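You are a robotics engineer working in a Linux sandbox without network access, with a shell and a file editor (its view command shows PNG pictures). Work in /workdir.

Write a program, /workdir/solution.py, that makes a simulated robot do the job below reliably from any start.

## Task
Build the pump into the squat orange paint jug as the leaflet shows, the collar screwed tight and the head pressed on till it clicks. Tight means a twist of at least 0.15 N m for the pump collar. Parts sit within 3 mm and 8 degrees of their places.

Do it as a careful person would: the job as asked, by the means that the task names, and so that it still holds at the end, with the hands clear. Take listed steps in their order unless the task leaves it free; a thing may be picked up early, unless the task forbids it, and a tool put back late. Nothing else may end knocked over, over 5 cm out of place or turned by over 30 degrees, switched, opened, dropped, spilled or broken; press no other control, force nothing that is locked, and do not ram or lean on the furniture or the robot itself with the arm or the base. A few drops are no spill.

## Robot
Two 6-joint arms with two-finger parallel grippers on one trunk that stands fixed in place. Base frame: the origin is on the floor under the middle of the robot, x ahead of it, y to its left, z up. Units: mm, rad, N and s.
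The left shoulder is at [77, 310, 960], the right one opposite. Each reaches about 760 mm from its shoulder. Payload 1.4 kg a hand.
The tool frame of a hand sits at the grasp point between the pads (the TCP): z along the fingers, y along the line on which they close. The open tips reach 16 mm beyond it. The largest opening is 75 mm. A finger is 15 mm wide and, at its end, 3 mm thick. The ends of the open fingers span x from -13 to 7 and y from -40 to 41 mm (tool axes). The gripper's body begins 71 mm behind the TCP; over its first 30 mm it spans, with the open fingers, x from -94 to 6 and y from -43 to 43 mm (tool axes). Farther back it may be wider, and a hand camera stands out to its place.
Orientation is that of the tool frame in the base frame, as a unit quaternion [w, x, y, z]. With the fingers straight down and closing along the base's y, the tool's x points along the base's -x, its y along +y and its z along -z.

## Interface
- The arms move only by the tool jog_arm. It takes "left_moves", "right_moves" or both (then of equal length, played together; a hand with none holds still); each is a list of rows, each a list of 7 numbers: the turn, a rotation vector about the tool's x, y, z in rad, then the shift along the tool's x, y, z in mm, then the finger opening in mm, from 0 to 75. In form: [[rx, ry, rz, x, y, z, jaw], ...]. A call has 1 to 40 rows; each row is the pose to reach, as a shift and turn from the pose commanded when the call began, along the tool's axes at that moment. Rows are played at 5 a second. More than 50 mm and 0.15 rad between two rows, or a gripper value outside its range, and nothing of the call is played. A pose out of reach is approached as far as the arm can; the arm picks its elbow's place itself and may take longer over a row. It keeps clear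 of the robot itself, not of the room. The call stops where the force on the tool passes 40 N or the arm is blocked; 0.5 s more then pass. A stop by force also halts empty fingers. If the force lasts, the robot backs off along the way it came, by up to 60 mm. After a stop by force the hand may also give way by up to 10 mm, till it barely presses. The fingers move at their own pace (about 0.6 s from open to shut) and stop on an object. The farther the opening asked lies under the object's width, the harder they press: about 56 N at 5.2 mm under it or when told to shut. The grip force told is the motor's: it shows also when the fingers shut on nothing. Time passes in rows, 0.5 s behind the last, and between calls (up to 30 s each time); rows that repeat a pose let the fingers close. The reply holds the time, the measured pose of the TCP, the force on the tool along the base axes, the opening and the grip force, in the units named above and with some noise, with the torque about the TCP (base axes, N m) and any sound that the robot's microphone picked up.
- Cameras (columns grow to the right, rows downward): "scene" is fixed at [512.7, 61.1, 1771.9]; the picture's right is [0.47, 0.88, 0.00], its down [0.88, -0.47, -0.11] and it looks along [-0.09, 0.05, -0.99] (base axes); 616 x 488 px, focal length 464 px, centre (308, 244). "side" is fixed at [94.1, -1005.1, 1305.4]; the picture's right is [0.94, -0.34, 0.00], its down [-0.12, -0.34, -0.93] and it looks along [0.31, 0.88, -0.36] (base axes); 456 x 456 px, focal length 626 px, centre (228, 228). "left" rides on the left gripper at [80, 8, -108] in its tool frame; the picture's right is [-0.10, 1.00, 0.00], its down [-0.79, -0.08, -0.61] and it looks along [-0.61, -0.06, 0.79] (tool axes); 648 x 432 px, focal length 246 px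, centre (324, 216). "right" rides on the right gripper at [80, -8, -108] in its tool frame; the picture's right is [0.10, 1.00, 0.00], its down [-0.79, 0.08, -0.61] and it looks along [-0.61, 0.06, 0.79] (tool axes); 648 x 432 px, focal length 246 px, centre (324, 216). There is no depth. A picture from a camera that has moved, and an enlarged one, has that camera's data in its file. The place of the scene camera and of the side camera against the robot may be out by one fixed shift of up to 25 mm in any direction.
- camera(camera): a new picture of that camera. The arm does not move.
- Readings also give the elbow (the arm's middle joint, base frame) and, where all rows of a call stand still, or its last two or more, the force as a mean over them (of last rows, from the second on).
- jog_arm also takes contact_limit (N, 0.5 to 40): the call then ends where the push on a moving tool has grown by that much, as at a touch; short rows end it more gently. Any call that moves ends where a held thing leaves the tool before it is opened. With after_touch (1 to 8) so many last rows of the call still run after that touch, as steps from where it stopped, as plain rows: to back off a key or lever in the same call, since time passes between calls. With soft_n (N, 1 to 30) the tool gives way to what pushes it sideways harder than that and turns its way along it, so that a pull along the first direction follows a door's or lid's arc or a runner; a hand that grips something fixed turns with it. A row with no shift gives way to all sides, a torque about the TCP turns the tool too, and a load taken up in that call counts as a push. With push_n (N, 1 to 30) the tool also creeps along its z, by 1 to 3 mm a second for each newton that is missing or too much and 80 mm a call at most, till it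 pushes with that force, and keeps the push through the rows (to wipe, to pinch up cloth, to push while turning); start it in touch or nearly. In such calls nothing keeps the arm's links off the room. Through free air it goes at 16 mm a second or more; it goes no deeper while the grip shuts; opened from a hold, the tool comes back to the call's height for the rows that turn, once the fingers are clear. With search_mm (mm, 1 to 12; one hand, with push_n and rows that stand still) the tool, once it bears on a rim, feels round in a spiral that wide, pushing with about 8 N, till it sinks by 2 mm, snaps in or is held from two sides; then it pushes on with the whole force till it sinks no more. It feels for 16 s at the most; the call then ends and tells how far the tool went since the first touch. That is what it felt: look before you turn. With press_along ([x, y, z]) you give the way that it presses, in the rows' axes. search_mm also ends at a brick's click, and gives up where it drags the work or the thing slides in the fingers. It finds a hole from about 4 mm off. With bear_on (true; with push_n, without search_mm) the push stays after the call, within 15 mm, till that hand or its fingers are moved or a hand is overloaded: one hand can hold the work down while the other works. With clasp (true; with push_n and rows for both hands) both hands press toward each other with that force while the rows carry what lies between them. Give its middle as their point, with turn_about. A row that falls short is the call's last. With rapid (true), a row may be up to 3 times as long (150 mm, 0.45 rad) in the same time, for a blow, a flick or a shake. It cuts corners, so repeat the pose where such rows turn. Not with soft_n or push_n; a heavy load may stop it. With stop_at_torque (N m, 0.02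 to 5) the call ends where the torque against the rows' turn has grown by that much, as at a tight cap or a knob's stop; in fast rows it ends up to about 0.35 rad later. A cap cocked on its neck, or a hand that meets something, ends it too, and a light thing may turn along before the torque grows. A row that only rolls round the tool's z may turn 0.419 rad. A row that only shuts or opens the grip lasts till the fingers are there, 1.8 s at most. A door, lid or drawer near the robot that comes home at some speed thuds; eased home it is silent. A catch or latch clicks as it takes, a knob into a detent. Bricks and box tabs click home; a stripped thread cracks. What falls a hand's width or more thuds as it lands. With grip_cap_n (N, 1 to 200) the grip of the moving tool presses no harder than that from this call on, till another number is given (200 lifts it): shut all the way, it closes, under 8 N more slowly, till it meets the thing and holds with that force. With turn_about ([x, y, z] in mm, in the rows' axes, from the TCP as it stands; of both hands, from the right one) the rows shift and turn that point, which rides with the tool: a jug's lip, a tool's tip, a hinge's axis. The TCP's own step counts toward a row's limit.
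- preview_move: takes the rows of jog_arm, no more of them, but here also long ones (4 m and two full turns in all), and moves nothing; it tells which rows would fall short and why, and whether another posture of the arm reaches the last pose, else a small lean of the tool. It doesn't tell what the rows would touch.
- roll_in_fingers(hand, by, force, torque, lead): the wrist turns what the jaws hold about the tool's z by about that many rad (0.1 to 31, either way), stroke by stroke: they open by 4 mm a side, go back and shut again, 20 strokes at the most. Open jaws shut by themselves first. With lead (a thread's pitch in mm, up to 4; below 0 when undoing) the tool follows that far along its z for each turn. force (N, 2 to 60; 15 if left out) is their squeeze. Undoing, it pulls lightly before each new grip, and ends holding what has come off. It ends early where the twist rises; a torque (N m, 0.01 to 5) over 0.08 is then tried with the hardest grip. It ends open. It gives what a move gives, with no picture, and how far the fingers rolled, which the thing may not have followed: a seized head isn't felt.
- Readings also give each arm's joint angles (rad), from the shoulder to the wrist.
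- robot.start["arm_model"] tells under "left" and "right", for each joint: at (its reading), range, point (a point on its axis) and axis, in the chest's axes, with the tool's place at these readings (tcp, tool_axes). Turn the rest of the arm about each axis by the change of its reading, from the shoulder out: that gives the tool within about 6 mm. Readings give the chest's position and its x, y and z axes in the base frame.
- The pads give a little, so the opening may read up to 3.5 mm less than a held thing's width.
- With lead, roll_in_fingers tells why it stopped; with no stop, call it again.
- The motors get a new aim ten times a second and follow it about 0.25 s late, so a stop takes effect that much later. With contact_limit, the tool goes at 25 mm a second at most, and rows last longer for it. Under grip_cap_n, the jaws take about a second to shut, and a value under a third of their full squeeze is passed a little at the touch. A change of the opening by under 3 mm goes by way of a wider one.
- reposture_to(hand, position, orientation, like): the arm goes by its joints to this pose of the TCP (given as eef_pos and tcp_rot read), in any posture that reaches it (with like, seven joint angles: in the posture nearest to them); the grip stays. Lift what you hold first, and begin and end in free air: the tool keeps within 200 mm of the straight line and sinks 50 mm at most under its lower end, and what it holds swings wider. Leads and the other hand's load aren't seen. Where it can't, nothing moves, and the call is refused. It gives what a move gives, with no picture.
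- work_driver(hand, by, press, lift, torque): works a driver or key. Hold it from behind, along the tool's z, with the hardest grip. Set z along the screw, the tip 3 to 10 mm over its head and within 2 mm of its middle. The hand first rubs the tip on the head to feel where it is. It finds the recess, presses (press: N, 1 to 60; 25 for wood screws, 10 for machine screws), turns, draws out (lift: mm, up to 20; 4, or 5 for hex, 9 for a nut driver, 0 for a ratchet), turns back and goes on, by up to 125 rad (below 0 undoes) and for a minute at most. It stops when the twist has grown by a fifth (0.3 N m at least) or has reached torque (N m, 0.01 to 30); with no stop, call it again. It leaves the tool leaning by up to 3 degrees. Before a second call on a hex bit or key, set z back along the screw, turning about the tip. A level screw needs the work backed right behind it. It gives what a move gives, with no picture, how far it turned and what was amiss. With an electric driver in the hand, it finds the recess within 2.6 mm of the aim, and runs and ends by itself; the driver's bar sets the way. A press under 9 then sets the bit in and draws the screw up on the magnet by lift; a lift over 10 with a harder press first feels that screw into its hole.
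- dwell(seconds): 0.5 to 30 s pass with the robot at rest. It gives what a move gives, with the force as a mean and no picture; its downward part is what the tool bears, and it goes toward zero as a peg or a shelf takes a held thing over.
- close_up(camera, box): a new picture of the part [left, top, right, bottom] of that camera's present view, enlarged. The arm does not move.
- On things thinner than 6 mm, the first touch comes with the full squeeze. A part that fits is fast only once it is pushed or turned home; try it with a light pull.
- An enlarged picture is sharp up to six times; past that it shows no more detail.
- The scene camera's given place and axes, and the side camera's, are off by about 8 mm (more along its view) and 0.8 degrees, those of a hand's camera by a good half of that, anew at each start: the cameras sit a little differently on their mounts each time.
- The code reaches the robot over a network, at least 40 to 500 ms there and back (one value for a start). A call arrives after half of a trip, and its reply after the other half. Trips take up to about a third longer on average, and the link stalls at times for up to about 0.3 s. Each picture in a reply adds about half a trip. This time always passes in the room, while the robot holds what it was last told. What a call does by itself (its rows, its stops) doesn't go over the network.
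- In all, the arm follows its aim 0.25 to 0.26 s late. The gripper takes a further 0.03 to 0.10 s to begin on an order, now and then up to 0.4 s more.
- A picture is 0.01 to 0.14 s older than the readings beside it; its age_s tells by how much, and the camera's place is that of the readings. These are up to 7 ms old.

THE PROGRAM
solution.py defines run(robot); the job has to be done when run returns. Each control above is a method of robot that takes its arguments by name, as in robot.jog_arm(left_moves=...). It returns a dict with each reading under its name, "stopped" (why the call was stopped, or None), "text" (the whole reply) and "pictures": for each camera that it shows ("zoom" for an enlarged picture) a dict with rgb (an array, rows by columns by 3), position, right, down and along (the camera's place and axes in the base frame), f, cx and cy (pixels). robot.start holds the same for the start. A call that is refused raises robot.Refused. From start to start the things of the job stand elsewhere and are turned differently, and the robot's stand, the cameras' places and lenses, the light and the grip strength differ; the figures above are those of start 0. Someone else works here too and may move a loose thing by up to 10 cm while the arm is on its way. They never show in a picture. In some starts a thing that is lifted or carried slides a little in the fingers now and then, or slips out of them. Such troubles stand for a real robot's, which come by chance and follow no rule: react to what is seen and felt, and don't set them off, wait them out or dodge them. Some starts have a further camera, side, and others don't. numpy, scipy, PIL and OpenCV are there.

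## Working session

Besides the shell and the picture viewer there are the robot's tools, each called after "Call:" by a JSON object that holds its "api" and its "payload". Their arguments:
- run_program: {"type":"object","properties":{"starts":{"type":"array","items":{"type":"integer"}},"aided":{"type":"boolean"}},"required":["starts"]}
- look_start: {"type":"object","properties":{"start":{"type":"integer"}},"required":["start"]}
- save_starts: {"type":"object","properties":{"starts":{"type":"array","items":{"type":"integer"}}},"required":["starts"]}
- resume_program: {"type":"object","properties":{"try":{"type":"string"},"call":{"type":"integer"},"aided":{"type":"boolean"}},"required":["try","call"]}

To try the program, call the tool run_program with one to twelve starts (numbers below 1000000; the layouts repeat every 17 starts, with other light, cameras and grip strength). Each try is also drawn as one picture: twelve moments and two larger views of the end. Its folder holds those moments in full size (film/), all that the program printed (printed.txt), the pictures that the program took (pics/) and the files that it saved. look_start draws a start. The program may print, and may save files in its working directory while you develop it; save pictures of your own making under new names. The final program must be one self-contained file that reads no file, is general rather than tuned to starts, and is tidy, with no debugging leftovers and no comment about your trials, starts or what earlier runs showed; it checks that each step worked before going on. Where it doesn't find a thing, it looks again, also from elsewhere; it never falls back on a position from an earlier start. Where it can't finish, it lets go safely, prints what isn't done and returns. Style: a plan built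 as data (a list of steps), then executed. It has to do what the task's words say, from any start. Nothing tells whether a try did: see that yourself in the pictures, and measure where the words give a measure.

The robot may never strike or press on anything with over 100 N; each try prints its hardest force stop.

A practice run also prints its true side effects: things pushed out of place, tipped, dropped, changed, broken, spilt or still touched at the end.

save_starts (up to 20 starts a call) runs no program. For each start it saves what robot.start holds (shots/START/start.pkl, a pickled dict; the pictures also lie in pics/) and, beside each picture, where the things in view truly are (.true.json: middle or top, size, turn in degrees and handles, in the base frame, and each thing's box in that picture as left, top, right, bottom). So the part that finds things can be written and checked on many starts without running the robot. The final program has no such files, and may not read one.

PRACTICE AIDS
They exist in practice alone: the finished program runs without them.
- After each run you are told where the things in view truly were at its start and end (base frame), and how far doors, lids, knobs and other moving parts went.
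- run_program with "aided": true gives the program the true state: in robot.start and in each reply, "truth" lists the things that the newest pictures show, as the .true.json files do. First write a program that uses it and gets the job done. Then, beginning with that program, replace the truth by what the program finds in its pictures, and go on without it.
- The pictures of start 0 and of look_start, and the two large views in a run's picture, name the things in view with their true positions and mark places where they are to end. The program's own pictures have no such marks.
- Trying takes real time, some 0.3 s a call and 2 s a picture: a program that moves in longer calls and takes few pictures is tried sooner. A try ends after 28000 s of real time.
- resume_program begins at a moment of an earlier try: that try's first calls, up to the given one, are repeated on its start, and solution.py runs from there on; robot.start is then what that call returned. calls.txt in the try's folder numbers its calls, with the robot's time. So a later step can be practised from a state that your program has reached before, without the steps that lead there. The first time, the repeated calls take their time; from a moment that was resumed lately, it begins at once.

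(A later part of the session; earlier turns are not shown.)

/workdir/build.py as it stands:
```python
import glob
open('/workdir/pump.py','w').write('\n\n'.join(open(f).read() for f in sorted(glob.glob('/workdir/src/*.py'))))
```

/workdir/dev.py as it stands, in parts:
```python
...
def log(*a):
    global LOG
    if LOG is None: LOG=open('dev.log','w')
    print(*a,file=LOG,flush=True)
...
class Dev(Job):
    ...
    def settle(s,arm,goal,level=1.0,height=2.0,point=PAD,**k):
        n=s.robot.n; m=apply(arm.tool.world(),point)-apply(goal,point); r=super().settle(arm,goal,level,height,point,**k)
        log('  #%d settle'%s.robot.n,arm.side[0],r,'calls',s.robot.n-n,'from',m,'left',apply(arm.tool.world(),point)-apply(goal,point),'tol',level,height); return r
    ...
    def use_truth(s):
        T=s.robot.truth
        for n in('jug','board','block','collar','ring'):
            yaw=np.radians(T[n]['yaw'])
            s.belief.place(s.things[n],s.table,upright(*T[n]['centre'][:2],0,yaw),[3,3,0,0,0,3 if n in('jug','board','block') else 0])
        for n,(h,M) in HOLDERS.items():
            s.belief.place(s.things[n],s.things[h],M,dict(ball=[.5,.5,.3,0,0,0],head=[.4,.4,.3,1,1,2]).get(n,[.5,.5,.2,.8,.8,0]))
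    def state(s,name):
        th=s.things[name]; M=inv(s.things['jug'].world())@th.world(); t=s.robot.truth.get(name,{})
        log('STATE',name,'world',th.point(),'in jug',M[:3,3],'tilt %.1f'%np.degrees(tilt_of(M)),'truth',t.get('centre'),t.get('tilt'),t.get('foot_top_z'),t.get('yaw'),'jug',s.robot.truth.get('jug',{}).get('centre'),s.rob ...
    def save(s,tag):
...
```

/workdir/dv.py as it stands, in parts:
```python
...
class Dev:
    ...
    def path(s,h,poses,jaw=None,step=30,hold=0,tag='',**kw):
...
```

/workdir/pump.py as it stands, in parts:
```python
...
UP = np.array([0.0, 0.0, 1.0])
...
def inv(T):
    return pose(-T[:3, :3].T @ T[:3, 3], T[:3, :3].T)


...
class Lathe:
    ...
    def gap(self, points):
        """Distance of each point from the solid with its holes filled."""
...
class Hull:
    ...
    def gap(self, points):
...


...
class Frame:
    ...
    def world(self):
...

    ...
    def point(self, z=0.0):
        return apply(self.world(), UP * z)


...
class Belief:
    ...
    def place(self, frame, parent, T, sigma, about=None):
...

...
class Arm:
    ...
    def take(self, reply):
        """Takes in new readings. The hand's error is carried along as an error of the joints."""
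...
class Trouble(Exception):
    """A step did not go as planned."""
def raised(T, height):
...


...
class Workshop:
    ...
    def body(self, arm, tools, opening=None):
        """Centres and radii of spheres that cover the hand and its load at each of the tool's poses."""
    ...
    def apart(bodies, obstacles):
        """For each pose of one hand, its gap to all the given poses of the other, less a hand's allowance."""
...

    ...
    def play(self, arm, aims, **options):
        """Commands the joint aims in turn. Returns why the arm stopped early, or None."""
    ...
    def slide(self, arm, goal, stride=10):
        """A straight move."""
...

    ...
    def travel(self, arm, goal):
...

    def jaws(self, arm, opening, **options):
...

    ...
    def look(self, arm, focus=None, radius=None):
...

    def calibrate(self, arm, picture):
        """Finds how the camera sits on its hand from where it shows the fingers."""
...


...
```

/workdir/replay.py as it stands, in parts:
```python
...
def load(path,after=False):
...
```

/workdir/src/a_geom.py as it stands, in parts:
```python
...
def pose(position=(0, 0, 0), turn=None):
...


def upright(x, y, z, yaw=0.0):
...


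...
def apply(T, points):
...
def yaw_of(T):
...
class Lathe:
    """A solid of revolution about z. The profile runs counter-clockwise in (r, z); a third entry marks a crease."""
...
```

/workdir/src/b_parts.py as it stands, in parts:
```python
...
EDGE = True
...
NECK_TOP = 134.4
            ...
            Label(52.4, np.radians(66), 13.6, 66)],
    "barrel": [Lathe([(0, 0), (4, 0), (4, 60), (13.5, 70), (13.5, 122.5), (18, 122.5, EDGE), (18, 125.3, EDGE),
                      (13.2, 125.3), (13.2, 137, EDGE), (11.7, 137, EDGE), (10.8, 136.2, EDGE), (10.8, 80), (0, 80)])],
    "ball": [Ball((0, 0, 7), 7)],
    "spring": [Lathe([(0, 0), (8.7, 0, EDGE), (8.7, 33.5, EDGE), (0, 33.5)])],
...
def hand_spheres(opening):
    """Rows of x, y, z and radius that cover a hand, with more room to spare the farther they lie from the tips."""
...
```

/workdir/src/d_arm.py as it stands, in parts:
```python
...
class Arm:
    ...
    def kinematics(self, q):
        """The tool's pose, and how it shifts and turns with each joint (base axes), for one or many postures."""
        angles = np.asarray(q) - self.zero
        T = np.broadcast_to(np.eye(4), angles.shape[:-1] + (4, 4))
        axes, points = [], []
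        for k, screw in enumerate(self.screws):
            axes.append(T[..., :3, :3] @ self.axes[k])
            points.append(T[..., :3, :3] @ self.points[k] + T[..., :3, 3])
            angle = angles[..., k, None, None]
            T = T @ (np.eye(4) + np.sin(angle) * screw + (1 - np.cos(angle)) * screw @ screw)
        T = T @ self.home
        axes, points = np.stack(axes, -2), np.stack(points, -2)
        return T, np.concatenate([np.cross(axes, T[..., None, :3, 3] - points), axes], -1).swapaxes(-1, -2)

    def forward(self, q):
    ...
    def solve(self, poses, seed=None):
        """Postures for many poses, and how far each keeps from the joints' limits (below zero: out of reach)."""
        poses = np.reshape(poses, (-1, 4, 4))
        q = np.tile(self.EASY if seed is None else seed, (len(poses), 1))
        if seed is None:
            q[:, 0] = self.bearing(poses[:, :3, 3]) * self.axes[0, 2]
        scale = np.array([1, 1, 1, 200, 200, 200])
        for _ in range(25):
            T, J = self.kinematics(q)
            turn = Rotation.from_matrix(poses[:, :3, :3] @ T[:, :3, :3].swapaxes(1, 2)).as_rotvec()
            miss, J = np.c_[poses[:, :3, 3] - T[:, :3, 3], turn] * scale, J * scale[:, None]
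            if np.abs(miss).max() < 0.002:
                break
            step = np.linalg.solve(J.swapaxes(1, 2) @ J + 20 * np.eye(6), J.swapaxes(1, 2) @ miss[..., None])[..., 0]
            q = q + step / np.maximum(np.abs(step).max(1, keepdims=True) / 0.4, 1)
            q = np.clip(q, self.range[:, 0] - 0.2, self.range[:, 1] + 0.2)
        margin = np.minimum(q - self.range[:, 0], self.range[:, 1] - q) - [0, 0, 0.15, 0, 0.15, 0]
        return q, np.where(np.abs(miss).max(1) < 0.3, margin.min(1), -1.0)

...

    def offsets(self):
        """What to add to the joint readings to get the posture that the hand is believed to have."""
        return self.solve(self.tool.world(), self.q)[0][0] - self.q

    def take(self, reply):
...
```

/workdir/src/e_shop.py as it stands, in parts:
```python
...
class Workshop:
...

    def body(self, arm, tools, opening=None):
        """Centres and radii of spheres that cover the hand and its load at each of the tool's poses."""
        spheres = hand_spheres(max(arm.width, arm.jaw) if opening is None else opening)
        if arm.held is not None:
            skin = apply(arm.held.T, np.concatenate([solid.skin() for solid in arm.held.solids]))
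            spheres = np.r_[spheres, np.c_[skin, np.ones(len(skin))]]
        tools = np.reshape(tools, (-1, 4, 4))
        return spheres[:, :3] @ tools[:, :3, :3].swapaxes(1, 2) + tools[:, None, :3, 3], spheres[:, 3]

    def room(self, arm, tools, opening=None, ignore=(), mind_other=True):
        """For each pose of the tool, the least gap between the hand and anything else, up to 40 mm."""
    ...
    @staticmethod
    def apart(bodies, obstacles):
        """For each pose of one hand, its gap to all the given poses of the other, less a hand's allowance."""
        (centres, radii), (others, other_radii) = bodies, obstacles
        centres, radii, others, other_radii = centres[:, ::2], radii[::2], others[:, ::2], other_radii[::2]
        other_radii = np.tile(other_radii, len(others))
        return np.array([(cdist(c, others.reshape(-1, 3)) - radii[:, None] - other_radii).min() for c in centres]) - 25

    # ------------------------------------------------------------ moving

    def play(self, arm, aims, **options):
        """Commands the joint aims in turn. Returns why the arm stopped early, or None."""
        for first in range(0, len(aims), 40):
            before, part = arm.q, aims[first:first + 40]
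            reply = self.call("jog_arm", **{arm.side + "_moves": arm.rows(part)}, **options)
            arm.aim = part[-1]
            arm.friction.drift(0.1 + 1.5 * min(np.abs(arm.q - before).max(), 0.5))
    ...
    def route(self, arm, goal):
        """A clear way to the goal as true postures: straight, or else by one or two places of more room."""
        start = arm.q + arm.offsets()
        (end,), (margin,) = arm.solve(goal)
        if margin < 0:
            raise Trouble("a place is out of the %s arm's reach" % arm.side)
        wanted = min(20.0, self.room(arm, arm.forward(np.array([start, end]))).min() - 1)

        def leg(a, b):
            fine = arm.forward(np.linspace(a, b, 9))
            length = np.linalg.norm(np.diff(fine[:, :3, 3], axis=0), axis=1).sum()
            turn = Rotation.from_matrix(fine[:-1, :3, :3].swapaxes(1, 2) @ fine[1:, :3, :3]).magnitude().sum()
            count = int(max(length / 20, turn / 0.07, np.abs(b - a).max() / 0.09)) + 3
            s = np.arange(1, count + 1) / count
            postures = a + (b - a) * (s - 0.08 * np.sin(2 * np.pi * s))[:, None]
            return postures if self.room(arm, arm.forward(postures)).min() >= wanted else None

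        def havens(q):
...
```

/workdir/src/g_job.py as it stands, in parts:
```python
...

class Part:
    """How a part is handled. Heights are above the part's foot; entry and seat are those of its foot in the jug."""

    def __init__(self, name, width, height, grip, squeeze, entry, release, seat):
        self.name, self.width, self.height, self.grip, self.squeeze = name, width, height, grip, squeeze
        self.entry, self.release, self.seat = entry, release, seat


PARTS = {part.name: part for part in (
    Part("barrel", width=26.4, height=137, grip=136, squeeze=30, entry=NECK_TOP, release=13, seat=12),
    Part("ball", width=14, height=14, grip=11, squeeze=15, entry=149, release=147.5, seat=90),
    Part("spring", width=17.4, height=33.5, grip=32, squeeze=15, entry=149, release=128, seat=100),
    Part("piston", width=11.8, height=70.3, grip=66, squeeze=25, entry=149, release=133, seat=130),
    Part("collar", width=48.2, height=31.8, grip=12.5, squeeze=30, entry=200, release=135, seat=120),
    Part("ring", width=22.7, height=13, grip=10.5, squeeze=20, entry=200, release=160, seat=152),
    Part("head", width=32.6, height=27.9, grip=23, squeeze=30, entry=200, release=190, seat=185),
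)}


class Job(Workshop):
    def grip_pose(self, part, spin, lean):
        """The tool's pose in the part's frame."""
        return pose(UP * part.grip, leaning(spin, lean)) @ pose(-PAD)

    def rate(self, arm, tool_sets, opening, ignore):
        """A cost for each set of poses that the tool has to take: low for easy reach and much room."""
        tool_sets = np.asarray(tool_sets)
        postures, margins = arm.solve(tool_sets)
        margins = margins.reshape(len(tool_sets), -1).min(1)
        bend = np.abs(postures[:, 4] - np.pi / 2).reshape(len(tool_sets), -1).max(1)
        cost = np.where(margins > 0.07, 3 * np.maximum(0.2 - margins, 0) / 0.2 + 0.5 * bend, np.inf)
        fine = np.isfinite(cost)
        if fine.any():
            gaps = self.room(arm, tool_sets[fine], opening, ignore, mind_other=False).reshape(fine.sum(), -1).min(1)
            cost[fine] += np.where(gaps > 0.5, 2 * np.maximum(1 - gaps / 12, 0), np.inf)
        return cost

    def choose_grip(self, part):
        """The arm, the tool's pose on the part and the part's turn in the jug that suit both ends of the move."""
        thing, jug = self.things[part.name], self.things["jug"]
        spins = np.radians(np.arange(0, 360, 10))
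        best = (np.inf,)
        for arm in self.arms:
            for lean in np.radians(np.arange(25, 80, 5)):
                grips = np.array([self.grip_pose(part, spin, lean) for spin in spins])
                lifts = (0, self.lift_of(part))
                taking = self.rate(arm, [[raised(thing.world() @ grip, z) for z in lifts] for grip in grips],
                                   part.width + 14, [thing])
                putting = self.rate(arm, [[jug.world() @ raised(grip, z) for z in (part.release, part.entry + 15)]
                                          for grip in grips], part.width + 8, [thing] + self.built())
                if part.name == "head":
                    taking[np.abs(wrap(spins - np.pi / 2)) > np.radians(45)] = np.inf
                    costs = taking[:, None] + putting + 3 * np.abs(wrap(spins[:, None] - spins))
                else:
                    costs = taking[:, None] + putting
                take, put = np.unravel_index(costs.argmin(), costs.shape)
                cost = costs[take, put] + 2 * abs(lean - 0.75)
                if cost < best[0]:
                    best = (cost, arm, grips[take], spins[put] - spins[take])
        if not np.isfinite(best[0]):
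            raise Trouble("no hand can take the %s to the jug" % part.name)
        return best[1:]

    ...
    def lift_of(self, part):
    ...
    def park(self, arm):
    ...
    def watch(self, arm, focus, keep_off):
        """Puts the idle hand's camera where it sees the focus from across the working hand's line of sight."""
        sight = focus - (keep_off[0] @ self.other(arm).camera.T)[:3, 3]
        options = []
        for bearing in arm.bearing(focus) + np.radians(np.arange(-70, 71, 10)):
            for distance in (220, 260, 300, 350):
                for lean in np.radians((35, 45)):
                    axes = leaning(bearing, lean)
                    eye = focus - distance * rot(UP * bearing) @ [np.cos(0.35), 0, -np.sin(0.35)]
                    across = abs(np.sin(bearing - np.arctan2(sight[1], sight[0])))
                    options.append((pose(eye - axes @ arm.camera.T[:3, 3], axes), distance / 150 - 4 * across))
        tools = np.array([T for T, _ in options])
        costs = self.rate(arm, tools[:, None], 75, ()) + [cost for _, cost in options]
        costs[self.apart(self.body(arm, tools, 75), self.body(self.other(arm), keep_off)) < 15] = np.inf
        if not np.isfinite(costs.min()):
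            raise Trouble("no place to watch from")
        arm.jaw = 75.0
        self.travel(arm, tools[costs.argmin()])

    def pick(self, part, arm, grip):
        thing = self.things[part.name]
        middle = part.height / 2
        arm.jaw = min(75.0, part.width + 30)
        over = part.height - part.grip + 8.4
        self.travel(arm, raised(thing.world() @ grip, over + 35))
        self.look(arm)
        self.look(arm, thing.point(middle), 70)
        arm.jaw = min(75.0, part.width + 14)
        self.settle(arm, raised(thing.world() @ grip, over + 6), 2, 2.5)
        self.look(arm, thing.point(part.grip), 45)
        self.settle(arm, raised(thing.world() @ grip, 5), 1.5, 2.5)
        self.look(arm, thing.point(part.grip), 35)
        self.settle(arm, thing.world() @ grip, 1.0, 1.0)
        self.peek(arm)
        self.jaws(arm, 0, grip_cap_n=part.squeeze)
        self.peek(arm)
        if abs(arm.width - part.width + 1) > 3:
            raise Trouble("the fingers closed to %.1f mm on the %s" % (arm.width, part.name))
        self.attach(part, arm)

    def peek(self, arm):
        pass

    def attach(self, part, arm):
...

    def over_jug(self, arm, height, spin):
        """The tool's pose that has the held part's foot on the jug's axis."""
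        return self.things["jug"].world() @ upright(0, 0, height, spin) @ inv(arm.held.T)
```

View /workdir/v/a.png

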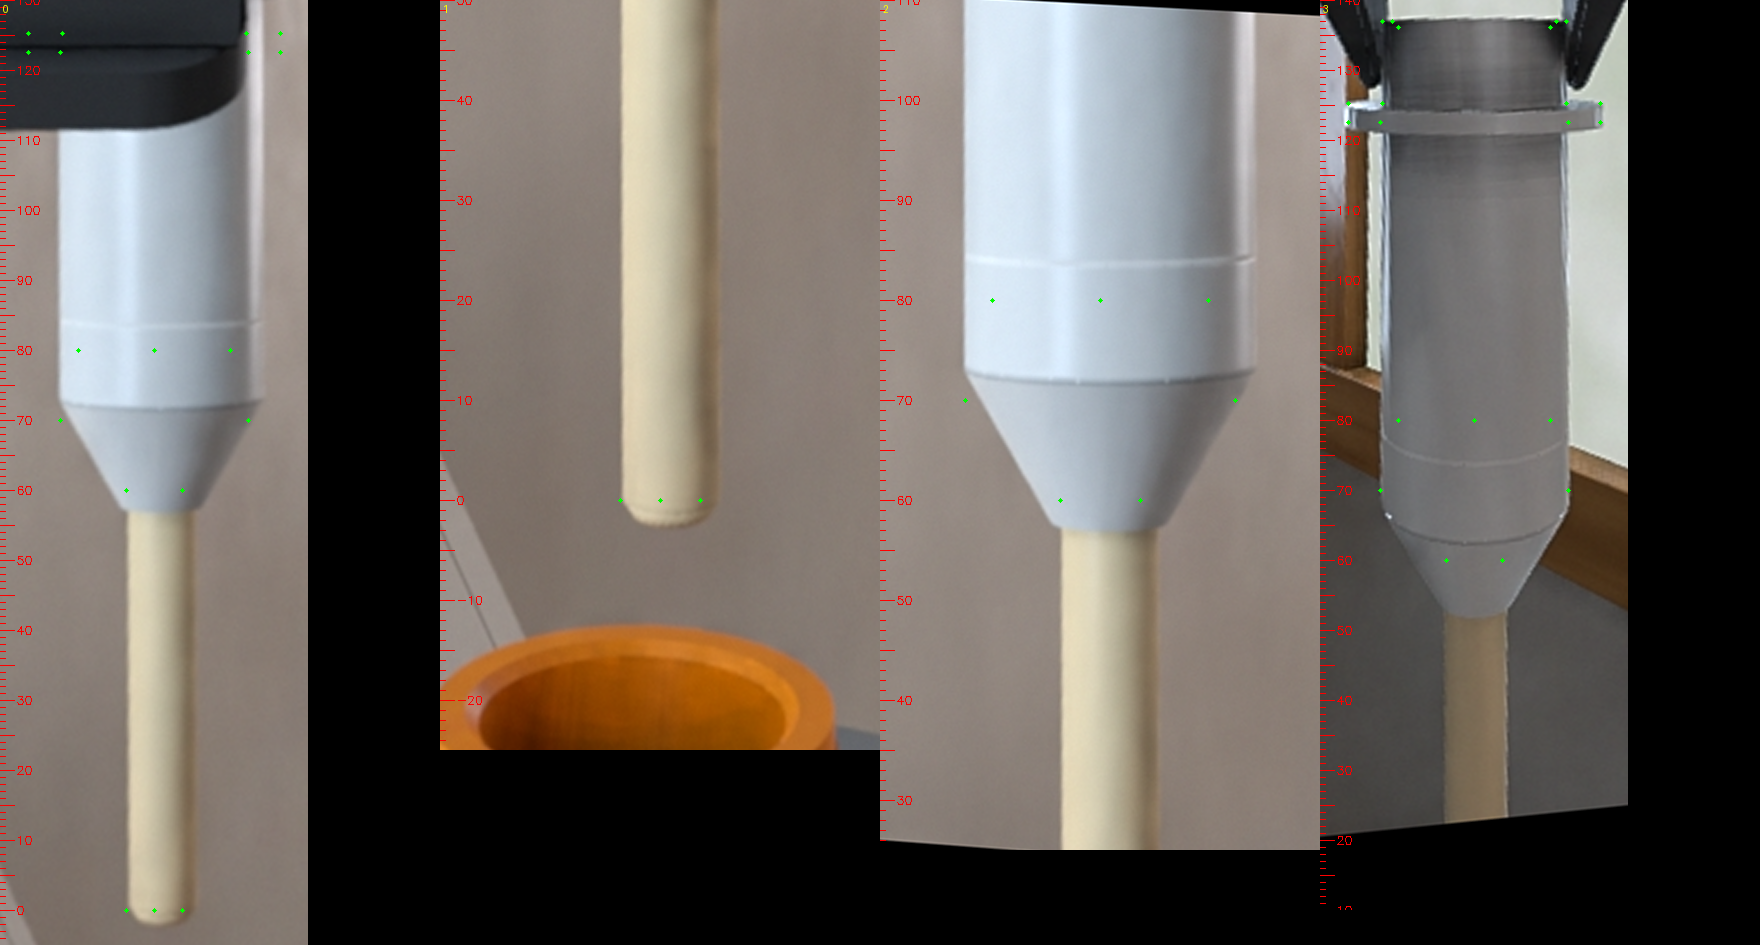

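```bash
cd /workdir; python3 - <<'E'
s=open('src/b_parts.py').read()
a=s.index('    "barrel": [Lathe');b=s.index('    "ball": [Ball')
s=s[:a]+'''    "barrel": [Lathe([(0, 0), (3.6, 0, EDGE), (4.45, 1), (4.45, 54.6), (5.5, 54.6, EDGE), (13.45, 68.8, EDGE),
                      (13.45, 122.3), (18.2, 122.3, EDGE), (18.2, 125.3, EDGE), (13.2, 125.3), (13.2, 137, EDGE),
                      (11.7, 137, EDGE), (10.8, 136.2, EDGE), (10.8, 80), (0, 80)])],
'''+s[b:]
open('src/b_parts.py','w').write(s)
s=open('src/g_job.py').read()
s=s[:s.index('    def over_jug')]+'''    def mouth(self, part):
        """An upright frame at the opening, or at the tip of the stem, that the part has to meet."""
        name, height = part.meets
        return pose(self.things[name].point(height), self.things["jug"].world()[:3, :3])

    def over(self, part, arm, height, spin):
        """The tool's pose that holds the part upright with its foot so far above the mouth."""
        return self.mouth(part) @ upright(0, 0, height, spin) @ inv(arm.held.T)

    def off_centre(self, part, arm, level):
        return np.linalg.norm((arm.held.point(level) - self.mouth(part)[:3, 3])[:2])

    def line_up(self, part, arm, spin, level, within):
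        """Centres the part with a level of it just above the mouth, looking from two sides after each move."""
        for _ in range(5):
            self.settle(arm, self.over(part, arm, 4.5 - level, spin), 0.6 * within, 2.5, apply(arm.held.T, UP * level))
            for viewer in (self.other(arm), arm):
                self.look(viewer, self.mouth(part)[:3, 3] + UP * 3, 30)
            if self.off_centre(part, arm, level) < within:
                return
        raise Trouble("the %s could not be centred" % part.name)

    def bring(self, part, arm, spin):
        watcher, mouth = self.other(arm), self.mouth(part)[:3, 3]
        column = [self.over(part, arm, z, spin) for z in np.linspace(22, -part.depth, 3)]
        self.watch(watcher, mouth, column)
        self.look(watcher)
        self.travel(arm, column[0])
        self.look(arm)
        self.look(watcher, mouth + UP * min(part.height / 2 + 10, 55), max(part.height / 2 + 10, 50))

    def let_go(self, part, arm):
        thing, jug = arm.held, self.things["jug"]
        self.jaws(arm, part.width + 9)
        arm.held = None
        self.belief.place(thing, jug, upright(0, 0, part.seat, yaw_of(inv(jug.world()) @ thing.world())), part.play)
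'''
a=s.index('class Part:');b=s.index('class Job')
s=s[:a]+'''class Part:
    """How a part is handled; heights are above its foot.

    It is gripped at grip, where it is width across. It meets a height of another thing, is lowered by depth past it,
    and rests with its foot at seat in the jug, within play.
    """

    def __init__(self, name, width, height, grip, squeeze, meets, depth, seat, play):
        self.name, self.width, self.height, self.grip, self.squeeze = name, width, height, grip, squeeze
        self.meets, self.depth, self.seat, self.play = meets, depth, seat, play


PARTS = {part.name: part for part in (
    Part("barrel", 26.4, 137, 136, 30, ("jug", NECK_TOP), 120, 12.1, [0.6, 0.6, 0.5, 0.3, 0.3, 0]),
    Part("ball", 14, 14, 11, 15, ("barrel", 137), 0, 90, [0.1, 0.1, 3, 0, 0, 0]),
    Part("spring", 17.4, 33.5, 32, 15, ("barrel", 137), 19, 100, [1, 1, 8, 1, 1, 0]),
    Part("piston", 11.8, 70.3, 66, 25, ("barrel", 137), 12, 130, [0.5, 0.5, 6, 2.5, 2.5, 0]),
    Part("collar", 48.2, 31.8, 12.5, 30, ("piston", 70.3), 60, 125, [1, 1, 4, 1, 1, 0]),
    Part("ring", 22.7, 13, 10.5, 20, ("piston", 70.3), 35, 152, [1, 1, 2, 1, 1, 0]),
    Part("head", 32.6, 27.9, 23, 30, ("piston", 70.3), 8, 185, [1, 1, 3, 1, 1, 3]),
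)}


'''+s[b:]
s=s.replace('''                putting = self.rate(arm, [[jug.world() @ raised(grip, z) for z in (part.release, part.entry + 15)]
''','''                putting = self.rate(arm, [[self.mouth(part) @ raised(grip, z) for z in (-part.depth, 22)]
''').replace("thing, jug = self.things[part.name], self.things[\"jug\"]\n        spins","thing = self.things[part.name]\n        spins")
s=s.replace("        self.look(arm, thing.point(middle), 70)\n","")
s=s.replace("        middle = part.height / 2\n","")
s=s.replace('''        self.travel(arm, tools[costs.argmin()])
''','''        self.travel(arm, tools[costs.argmin()])

    def make_way(self, arm, keep_off):
        """Parks the idle hand if it is near the poses that the working hand is to take."""
        other = self.other(arm)
        if self.apart(self.body(other, other.tool.world()), self.body(arm, keep_off)).min() < 25:
            self.park(other)
''')
s=s.replace('''        self.travel(arm, raised(thing.world() @ grip, over + 35))
''','''        self.make_way(arm, [raised(thing.world() @ grip, z) for z in (0, 50, self.lift_of(part))])
        self.travel(arm, raised(thing.world() @ grip, over + 35))
''')
s=s.replace('''        self.attach(part, arm)
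''','''        self.attach(part, arm)
        self.slide(arm, raised(arm.tool.world(), self.lift_of(part)), 6)
        self.look(arm, thing.point(part.grip - min(part.height / 3, 20)), 40)
''')
open('src/g_job.py','w').write(s)
E
cat > solution.py <<'E'
import sys; sys.path.insert(0,'/workdir')
from dev import *
def run(robot):
    J=Dev(robot); J.use_truth()
    for a in J.arms: J.calibrate(a,robot.start['pictures'][a.side])
    for name in ('barrel','ball','spring','piston'):
        P=PARTS[name]; arm,grip,spin=J.choose_grip(P); th=J.things[name]; jug=J.things['jug']; o=J.other(arm)
        log('=====',name,arm.side,'lean',np.degrees(np.arccos(-grip[2,2])),'spin',np.degrees(spin))
        J.pick(P,arm,grip); J.state(name)
        J.bring(P,arm,spin); J.state(name)
        if name=='barrel':
            J.settle(arm,J.over(P,arm,10,spin),3,4,apply(th.T,UP*0)); J.slide(arm,J.over(P,arm,-45,spin))
            J.line_up(P,arm,spin,60,2.0)
        else: J.line_up(P,arm,spin,0,dict(ball=1.5,spring=1.2,piston=0.8)[name])
        J.state(name)
        J.slide(arm,J.over(P,arm,-P.depth,spin),6); J.look(o,J.mouth(P)[:3,3]+UP*5,35); J.state(name)
        J.let_go(P,arm); J.slide(arm,raised(arm.tool.world(),30)); J.look(o,jug.point(165),45); J.look(arm,jug.point(165),45); J.state(name)
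        J.save(name)
E
python3 build.py
```

```text
(no output)
```

Call:
{"api": "run_program", "payload": {"starts": [2], "aided": true}}

```text
start 2: the program crashed; ended at 45 s after 17 calls; force stops 0; side effects: pump barrel is still touched; picture: runs/013_start2/film.png
truly, at the start (base frame, mm): squat paint jug middle [601.0, -59.0, 807.0], turned -59.0 degrees; pump barrel middle [483.0, 197.0, 820.0], turned -71.0 degrees; valve ball middle [456.0, 108.0, 761.0], turned -161.0 degrees; pump spring middle [508.0, 126.0, 769.0], turned -161.0 degrees; pump piston middle [431.0, 179.0, 787.0], turned -161.0 degrees; dose ring middle [445.0, -314.0, 746.0], turned 158.0 degrees; pump collar middle [460.0, -72.0, 756.0], turned -90.0 degrees; pump head middle [505.0, -241.0, 776.0], turned -6.0 degrees; drying board middle [471.0, 156.0, 787.0], turned -71.0 degrees; peg block middle [505.0, -234.0, 758.0], turned -96.0 degrees
truly, at the end (base frame, mm): squat paint jug middle [601.0, -59.0, 807.0], turned -59.0 degrees; pump barrel middle [515.0, 122.0, 894.0], turned -79.0 degrees; valve ball middle [456.0, 107.0, 761.0], turned -160.0 degrees; pump spring middle [508.0, 126.0, 769.0], turned -160.0 degrees; pump piston middle [431.0, 178.0, 787.0], turned -160.0 degrees; dose ring middle [445.0, -314.0, 746.0], turned 158.0 degrees; pump collar middle [460.0, -72.0, 756.0], turned -90.0 degrees; pump head middle [505.0, -241.0, 776.0], turned -6.0 degrees; drying board middle [471.0, 155.0, 787.0], turned -70.0 degrees; pump leaflet middle [794.0, -50.0, 873.0], turned -90.0 degrees; peg block middle [505.0, -234.0, 758.0], turned -96.0 degrees
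Traceback (most recent call last):
  File "solution.py", line 10, in run
    J.bring(P,arm,spin); J.state(name)
    ~~~~~~~^^^^^^^^^^^^
  File "/workdir/pump.py", line 1156, in bring
    self.watch(watcher, mouth, column)
    ~~~~~~~~~~^^^^^^^^^^^^^^^^^^^^^^^^
  File "/workdir/pump.py", line 1090, in watch
    self.travel(arm, tools[costs.argmin()])
    ~~~~~~~~~~~^^^^^^^^^^^^^^^^^^^^^^^^^^^^
  File "/workdir/pump.py", line 955, in travel
    self.drive(arm, self.route(arm, goal))
    ~~~~~~~~~~^^^^^^^^^^^^^^^^^^^^^^^^^^^^
  File "/workdir/dev.py", line 39, in drive
    goal=arm.forward(postures[-1]); p0=arm.tool.point(); r=super().drive(arm,postures,**o)
                                                           ~~~~~~~~~~~~~^^^^^^^^^^^^^^^^^^
  File "/workdir/pump.py", line 880, in drive
    raise Trouble("the %s arm was stopped: %s" % (arm.side, stop))
pump.Trouble: the left arm was stopped: out of reach
```

```bash
cd /workdir; d=$(ls -d runs/* | tail -1); cut -c1-190 $d/dev.log
```

```text
===== barrel right lean 54.99999999999999 spin -39.99999999999999
  #1 drive l 16 asked [ -5.  267.9 -23. ] err [ 0.3 -0.2  2.2] F [1.1 0.  0.6] w 75.2
  #2 drive r 22 asked [177.  333.3 -63.9] err [ 0.3 -2.3 -0.9] F [-1.2 -2.7 -0.1] w 55.7
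p000 #3 right f245 1.1s dtool [ 2.3 -3.  -6.2] barrel:189/0.95 board:80/0.91 rightF:68/0.99
  #4 drive r 3 asked [ -3.6   4.2 -22. ] err [-0.2 -1.2 -4.9] F [-3.4 -4.8  1.6] w 40.1
  #8 settle r True calls 5 from [ 3.8 -4.5 21.9] left [0.9 0.1 1.3] tol 2 2.5
p001 #9 right f675 1.2s dtool [-1.4  1.9 -0.5] barrel:503/0.95 rightF:125/0.96
  #10 drive r 2 asked [  0.5  -2.1 -11.1] err [-0.9  0.5 -0.1] F [-0.8 -0.9  0.7] w 40.1
  #10 settle r True calls 1 from [-0.5  2.1 11.1] left [-0.9  0.4 -0.1] tol 1.5 2.5
p002 #11 right f884 1.3s dtool [-0.2  0.8  0.8] barrel:568/0.96 rightF:159/0.94
  #13 settle r True calls 2 from [-0.9  1.3  5.6] left [-0.1  0.2  0.8] tol 1.0 1.0
  #15 drive r 17 asked [ -0.  -0. 100.] err [ 0.5  0.3 -4.5] F [-4.  -3.  -1.5] w 26.1
p003 #16 right f768 1.1s dtool [0. 0. 0.] barrel:531/0.97 rightF:97/0.94
STATE barrel world [482.8 196.8 847.9] in jug [-280.1   30.4  107.7] tilt 0.1 truth [483.0, 196.0, 916.0] 0 [848.0, 985.0] -71.0 jug [601.0, -59.0, 807.0] -59.0
  #17 jog_arm None ['left hand out of reach, approached as far as the arm can: row 29 (row 29: the arm would meet the other arm; short by 25.0 mm and 0.052 rad)']
```

```bash
cd /workdir; python3 - <<'E'
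s=open('src/d_arm.py').read()
s=s.replace('''        """The tool's pose, and how it shifts and turns with each joint (base axes), for one or many postures."""''','''        """The tool's pose, its shift and turn with each joint (base axes) and the joints' places, for any postures."""''')
s=s.replace('''        return T, np.concatenate([np.cross(axes, T[..., None, :3, 3] - points), axes], -1).swapaxes(-1, -2)
''','''        return T, np.concatenate([np.cross(axes, T[..., None, :3, 3] - points), axes], -1).swapaxes(-1, -2), points
''')
s=s.replace("            T, J = self.kinematics(q)\n","            T, J, _ = self.kinematics(q)\n").replace("        T, J = self.kinematics(q)\n","        T, J, _ = self.kinematics(q)\n")
s=s.replace('''    def offsets(self):
        """What to add to the joint readings to get the posture that the hand is believed to have."""
        return self.solve(self.tool.world(), self.q)[0][0] - self.q
''','''    def posture(self):
        """The posture that the arm is believed truly to have."""
        return self.solve(self.tool.world(), self.q)[0][0]

    def offsets(self):
        return self.posture() - self.q

    def spheres(self, postures, opening=None):
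        """Centres, for each posture, and radii of spheres that cover the arm, its hand and its load."""
        hand = hand_spheres(max(self.width, self.jaw) if opening is None else opening)
        if self.held is not None:
            skin = apply(self.held.T, np.concatenate([solid.skin() for solid in self.held.solids]))
            hand = np.r_[hand, np.c_[skin, np.ones(len(skin))]]
        tools, _, joints = self.kinematics(np.reshape(postures, (-1, 6)))
        links = np.concatenate([np.linspace(joints[:, k], joints[:, k + 1], 6, axis=1) for k in (1, 2)], 1)
        centres = hand[:, :3] @ tools[:, :3, :3].swapaxes(1, 2) + tools[:, None, :3, 3]
        return np.concatenate([centres, links], 1), np.r_[hand[:, 3], np.full(links.shape[1], 60.0)]
''')
open('src/d_arm.py','w').write(s)
s=open('src/e_shop.py').read()
a=s.index('    def body(self');b=s.index('    # ------------------------------------------------------------ moving')
s=s[:a]+'''    def room(self, arm, postures, opening=None, ignore=()):
        """For each posture, the least gap between the arm and the things on the table, up to 40 mm."""
        centres, radii = arm.spheres(postures, opening)
        gaps = np.minimum(centres[..., 2] - self.table.point()[2], radii + 40)
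        for thing in self.things.values():
            if not thing.shown or thing in ignore or thing is arm.held:
                continue
            local = apply(inv(thing.world()), centres)
            for solid in thing.solids:
                near = np.linalg.norm(local - solid.centre, axis=-1) < solid.reach + gaps
                if near.any():
                    gaps[near] = np.minimum(gaps[near], solid.gap(local[near]))
        return (gaps - radii).min(1)

    def apart(self, arm, postures, other_postures=None):
        """For each posture, the gap to the other arm beyond the 25 mm that the arms keep between them."""
        other = self.other(arm)
        centres, radii = arm.spheres(postures)
        others, other_radii = other.spheres(other.posture() if other_postures is None else other_postures)
        reach = radii[:, None] + np.tile(other_radii, len(others))
        return np.array([(cdist(c, others.reshape(-1, 3)) - reach).min() for c in centres]) - 25

'''+s[b:]
s=s.replace('''        start = arm.q + arm.offsets()
''','''        start = arm.posture()
''')
s=s.replace('''        wanted = min(20.0, self.room(arm, arm.forward(np.array([start, end]))).min() - 1)
''','''        room = min(20.0, self.room(arm, [start, end]).min() - 1)
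        apart = min(10.0, self.apart(arm, [start, end]).min() - 1)
''')
s=s.replace('''            return postures if self.room(arm, arm.forward(postures)).min() >= wanted else None
''','''            clear = self.room(arm, postures).min() >= room and self.apart(arm, postures).min() >= apart
            return postures if clear else None
''')
open('src/e_shop.py','w').write(s)
s=open('src/g_job.py').read()
s=s.replace('''        postures, margins = arm.solve(tool_sets)
        margins = margins.reshape(len(tool_sets), -1).min(1)
        bend = np.abs(postures[:, 4] - np.pi / 2).reshape(len(tool_sets), -1).max(1)
''','''        postures, margins = arm.solve(tool_sets)
        postures, margins = postures.reshape(len(tool_sets), -1, 6), margins.reshape(len(tool_sets), -1).min(1)
        bend = np.abs(postures[..., 4] - np.pi / 2).max(1)
''').replace("self.room(arm, tool_sets[fine], opening, ignore, mind_other=False)","self.room(arm, postures[fine], opening, ignore)")
s=s.replace('''        costs[self.apart(self.body(arm, tools, 75), self.body(self.other(arm), keep_off)) < 15] = np.inf
''','''        arm.jaw, fine = 75.0, np.flatnonzero(np.isfinite(costs))
        if len(fine):
            gaps = self.apart(arm, arm.solve(tools[fine])[0], self.other(arm).solve(keep_off)[0])
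            costs[fine[gaps < 10]] = np.inf
''').replace('''        arm.jaw = 75.0
        self.travel(arm, tools[costs''','''        self.travel(arm, tools[costs''')
s=s.replace('''        other = self.other(arm)
        if self.apart(self.body(other, other.tool.world()), self.body(arm, keep_off)).min() < 25:
            self.park(other)
''','''        postures = arm.solve(keep_off)[0]
        if self.apart(arm, np.r_[postures, np.linspace(arm.posture(), postures[-1], 6)[1:]]).min() < 20:
            self.park(self.other(arm))
''')
s=s.replace('''        self.watch(watcher, mouth, column)
        self.look(watcher)
        self.travel(arm, column[0])
        self.look(arm)
''','''        self.make_way(arm, column[::-1])
        self.travel(arm, column[0])
        self.watch(watcher, mouth, column)
        self.look(watcher)
        self.look(arm)
''')
s=s.replace('''                cost = costs[take, put] + 2 * abs(lean - 0.75)
''','''                across = max(-arm.sign * thing.point()[1], 0)
                cost = costs[take, put] + 2 * abs(lean - 0.75) + across / 200
''')
open('src/g_job.py','w').write(s)
E
python3 build.py
```

```text
(no output)
```

Call:
{"api": "run_program", "payload": {"starts": [2], "aided": true}}

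```text
start 2: the program crashed; ended at 270 s after 135 calls; force stops 1, the hardest at 40 N; side effects: pump jug is still touched; pump piston is still touched; picture: runs/014_start2/film.png
truly, at the start (base frame, mm): squat paint jug middle [601.0, -59.0, 807.0], turned -59.0 degrees; pump barrel middle [483.0, 197.0, 820.0], turned -71.0 degrees; valve ball middle [456.0, 108.0, 761.0], turned -161.0 degrees; pump spring middle [508.0, 126.0, 769.0], turned -161.0 degrees; pump piston middle [431.0, 179.0, 787.0], turned -161.0 degrees; dose ring middle [445.0, -314.0, 746.0], turned 158.0 degrees; pump collar middle [460.0, -72.0, 756.0], turned -90.0 degrees; pump head middle [505.0, -241.0, 776.0], turned -6.0 degrees; drying board middle [471.0, 156.0, 787.0], turned -71.0 degrees; peg block middle [505.0, -234.0, 758.0], turned -96.0 degrees
truly, at the end (base frame, mm): squat paint jug middle [601.0, -59.0, 807.0], turned -59.0 degrees; pump barrel middle [603.0, -60.0, 820.0], turned -89.0 degrees; valve ball middle [603.0, -60.0, 821.0], turned 167.0 degrees; pump spring middle [603.0, -59.0, 848.0], turned 148.0 degrees; pump piston middle [547.0, -26.0, 830.0], turned -162.0 degrees; dose ring middle [445.0, -314.0, 746.0], turned 158.0 degrees; pump collar middle [460.0, -72.0, 756.0], turned -90.0 degrees; pump head middle [505.0, -241.0, 776.0], turned -6.0 degrees; peg block middle [505.0, -234.0, 758.0], turned -96.0 degrees; pump leaflet middle [794.0, -50.0, 873.0], turned -90.0 degrees; drying board middle [468.0, 156.0, 787.0], turned -69.0 degrees
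saved barrel call 36
saved ball call 67
saved spring call 101
Traceback (most recent call last):
  File "solution.py", line 14, in run
    else: J.line_up(P,arm,spin,0,dict(ball=1.5,spring=1.2,piston=0.8)[name])
          ~~~~~~~~~^^^^^^^^^^^^^^^^^^^^^^^^^^^^^^^^^^^^^^^^^^^^^^^^^^^^^^^^^
  File "/workdir/pump.py", line 1152, in line_up
    self.settle(arm, self.over(part, arm, 4.5 - level, spin), 0.6 * within, 2.5, apply(arm.held.T, UP * level))
    ~~~~~~~~~~~^^^^^^^^^^^^^^^^^^^^^^^^^^^^^^^^^^^^^^^^^^^^^^^^^^^^^^^^^^^^^^^^^^^^^^^^^^^^^^^^^^^^^^^^^^^^^^^^
  File "/workdir/dev.py", line 46, in settle
    n=s.robot.n; m=apply(arm.tool.world(),point)-apply(goal,point); r=super().settle(arm,goal,level,height,point,**k)
                                                                      ~~~~~~~~~~~~~~^^^^^^^^^^^^^^^^^^^^^^^^^^^^^^^^^
  File "/workdir/pump.py", line 905, in settle
    self.slide(arm, goal)
    ~~~~~~~~~~^^^^^^^^^^^
  File "/workdir/pump.py", line 892, in slide
    self.drive(arm, self.postures(arm, between(arm.tool.world(), goal, stride)))
    ~~~~~~~~~~^^^^^^^^^^^^^^^^^^^^^^^^^^^^^^^^^^^^^^^^^^^^^^^^^^^^^^^^^^^^^^^^^^
  File "/workdir/dev.py", line 39, in drive
    goal=arm.forward(postures[-1]); p0=arm.tool.point(); r=super().drive(arm,postures,**o)
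                                                           ~~~~~~~~~~~~~^^^^^^^^^^^^^^^^^^
  File "/workdir/pump.py", line 881, in drive
    raise Trouble("the %s arm was stopped: %s" % (arm.side, stop))
pump.Trouble: the left arm was stopped: stopped in row 5 (left hand): the force on the tool passed its limit at 40 N (the readings are from after the stop); the commanded pose is now the measured one
```

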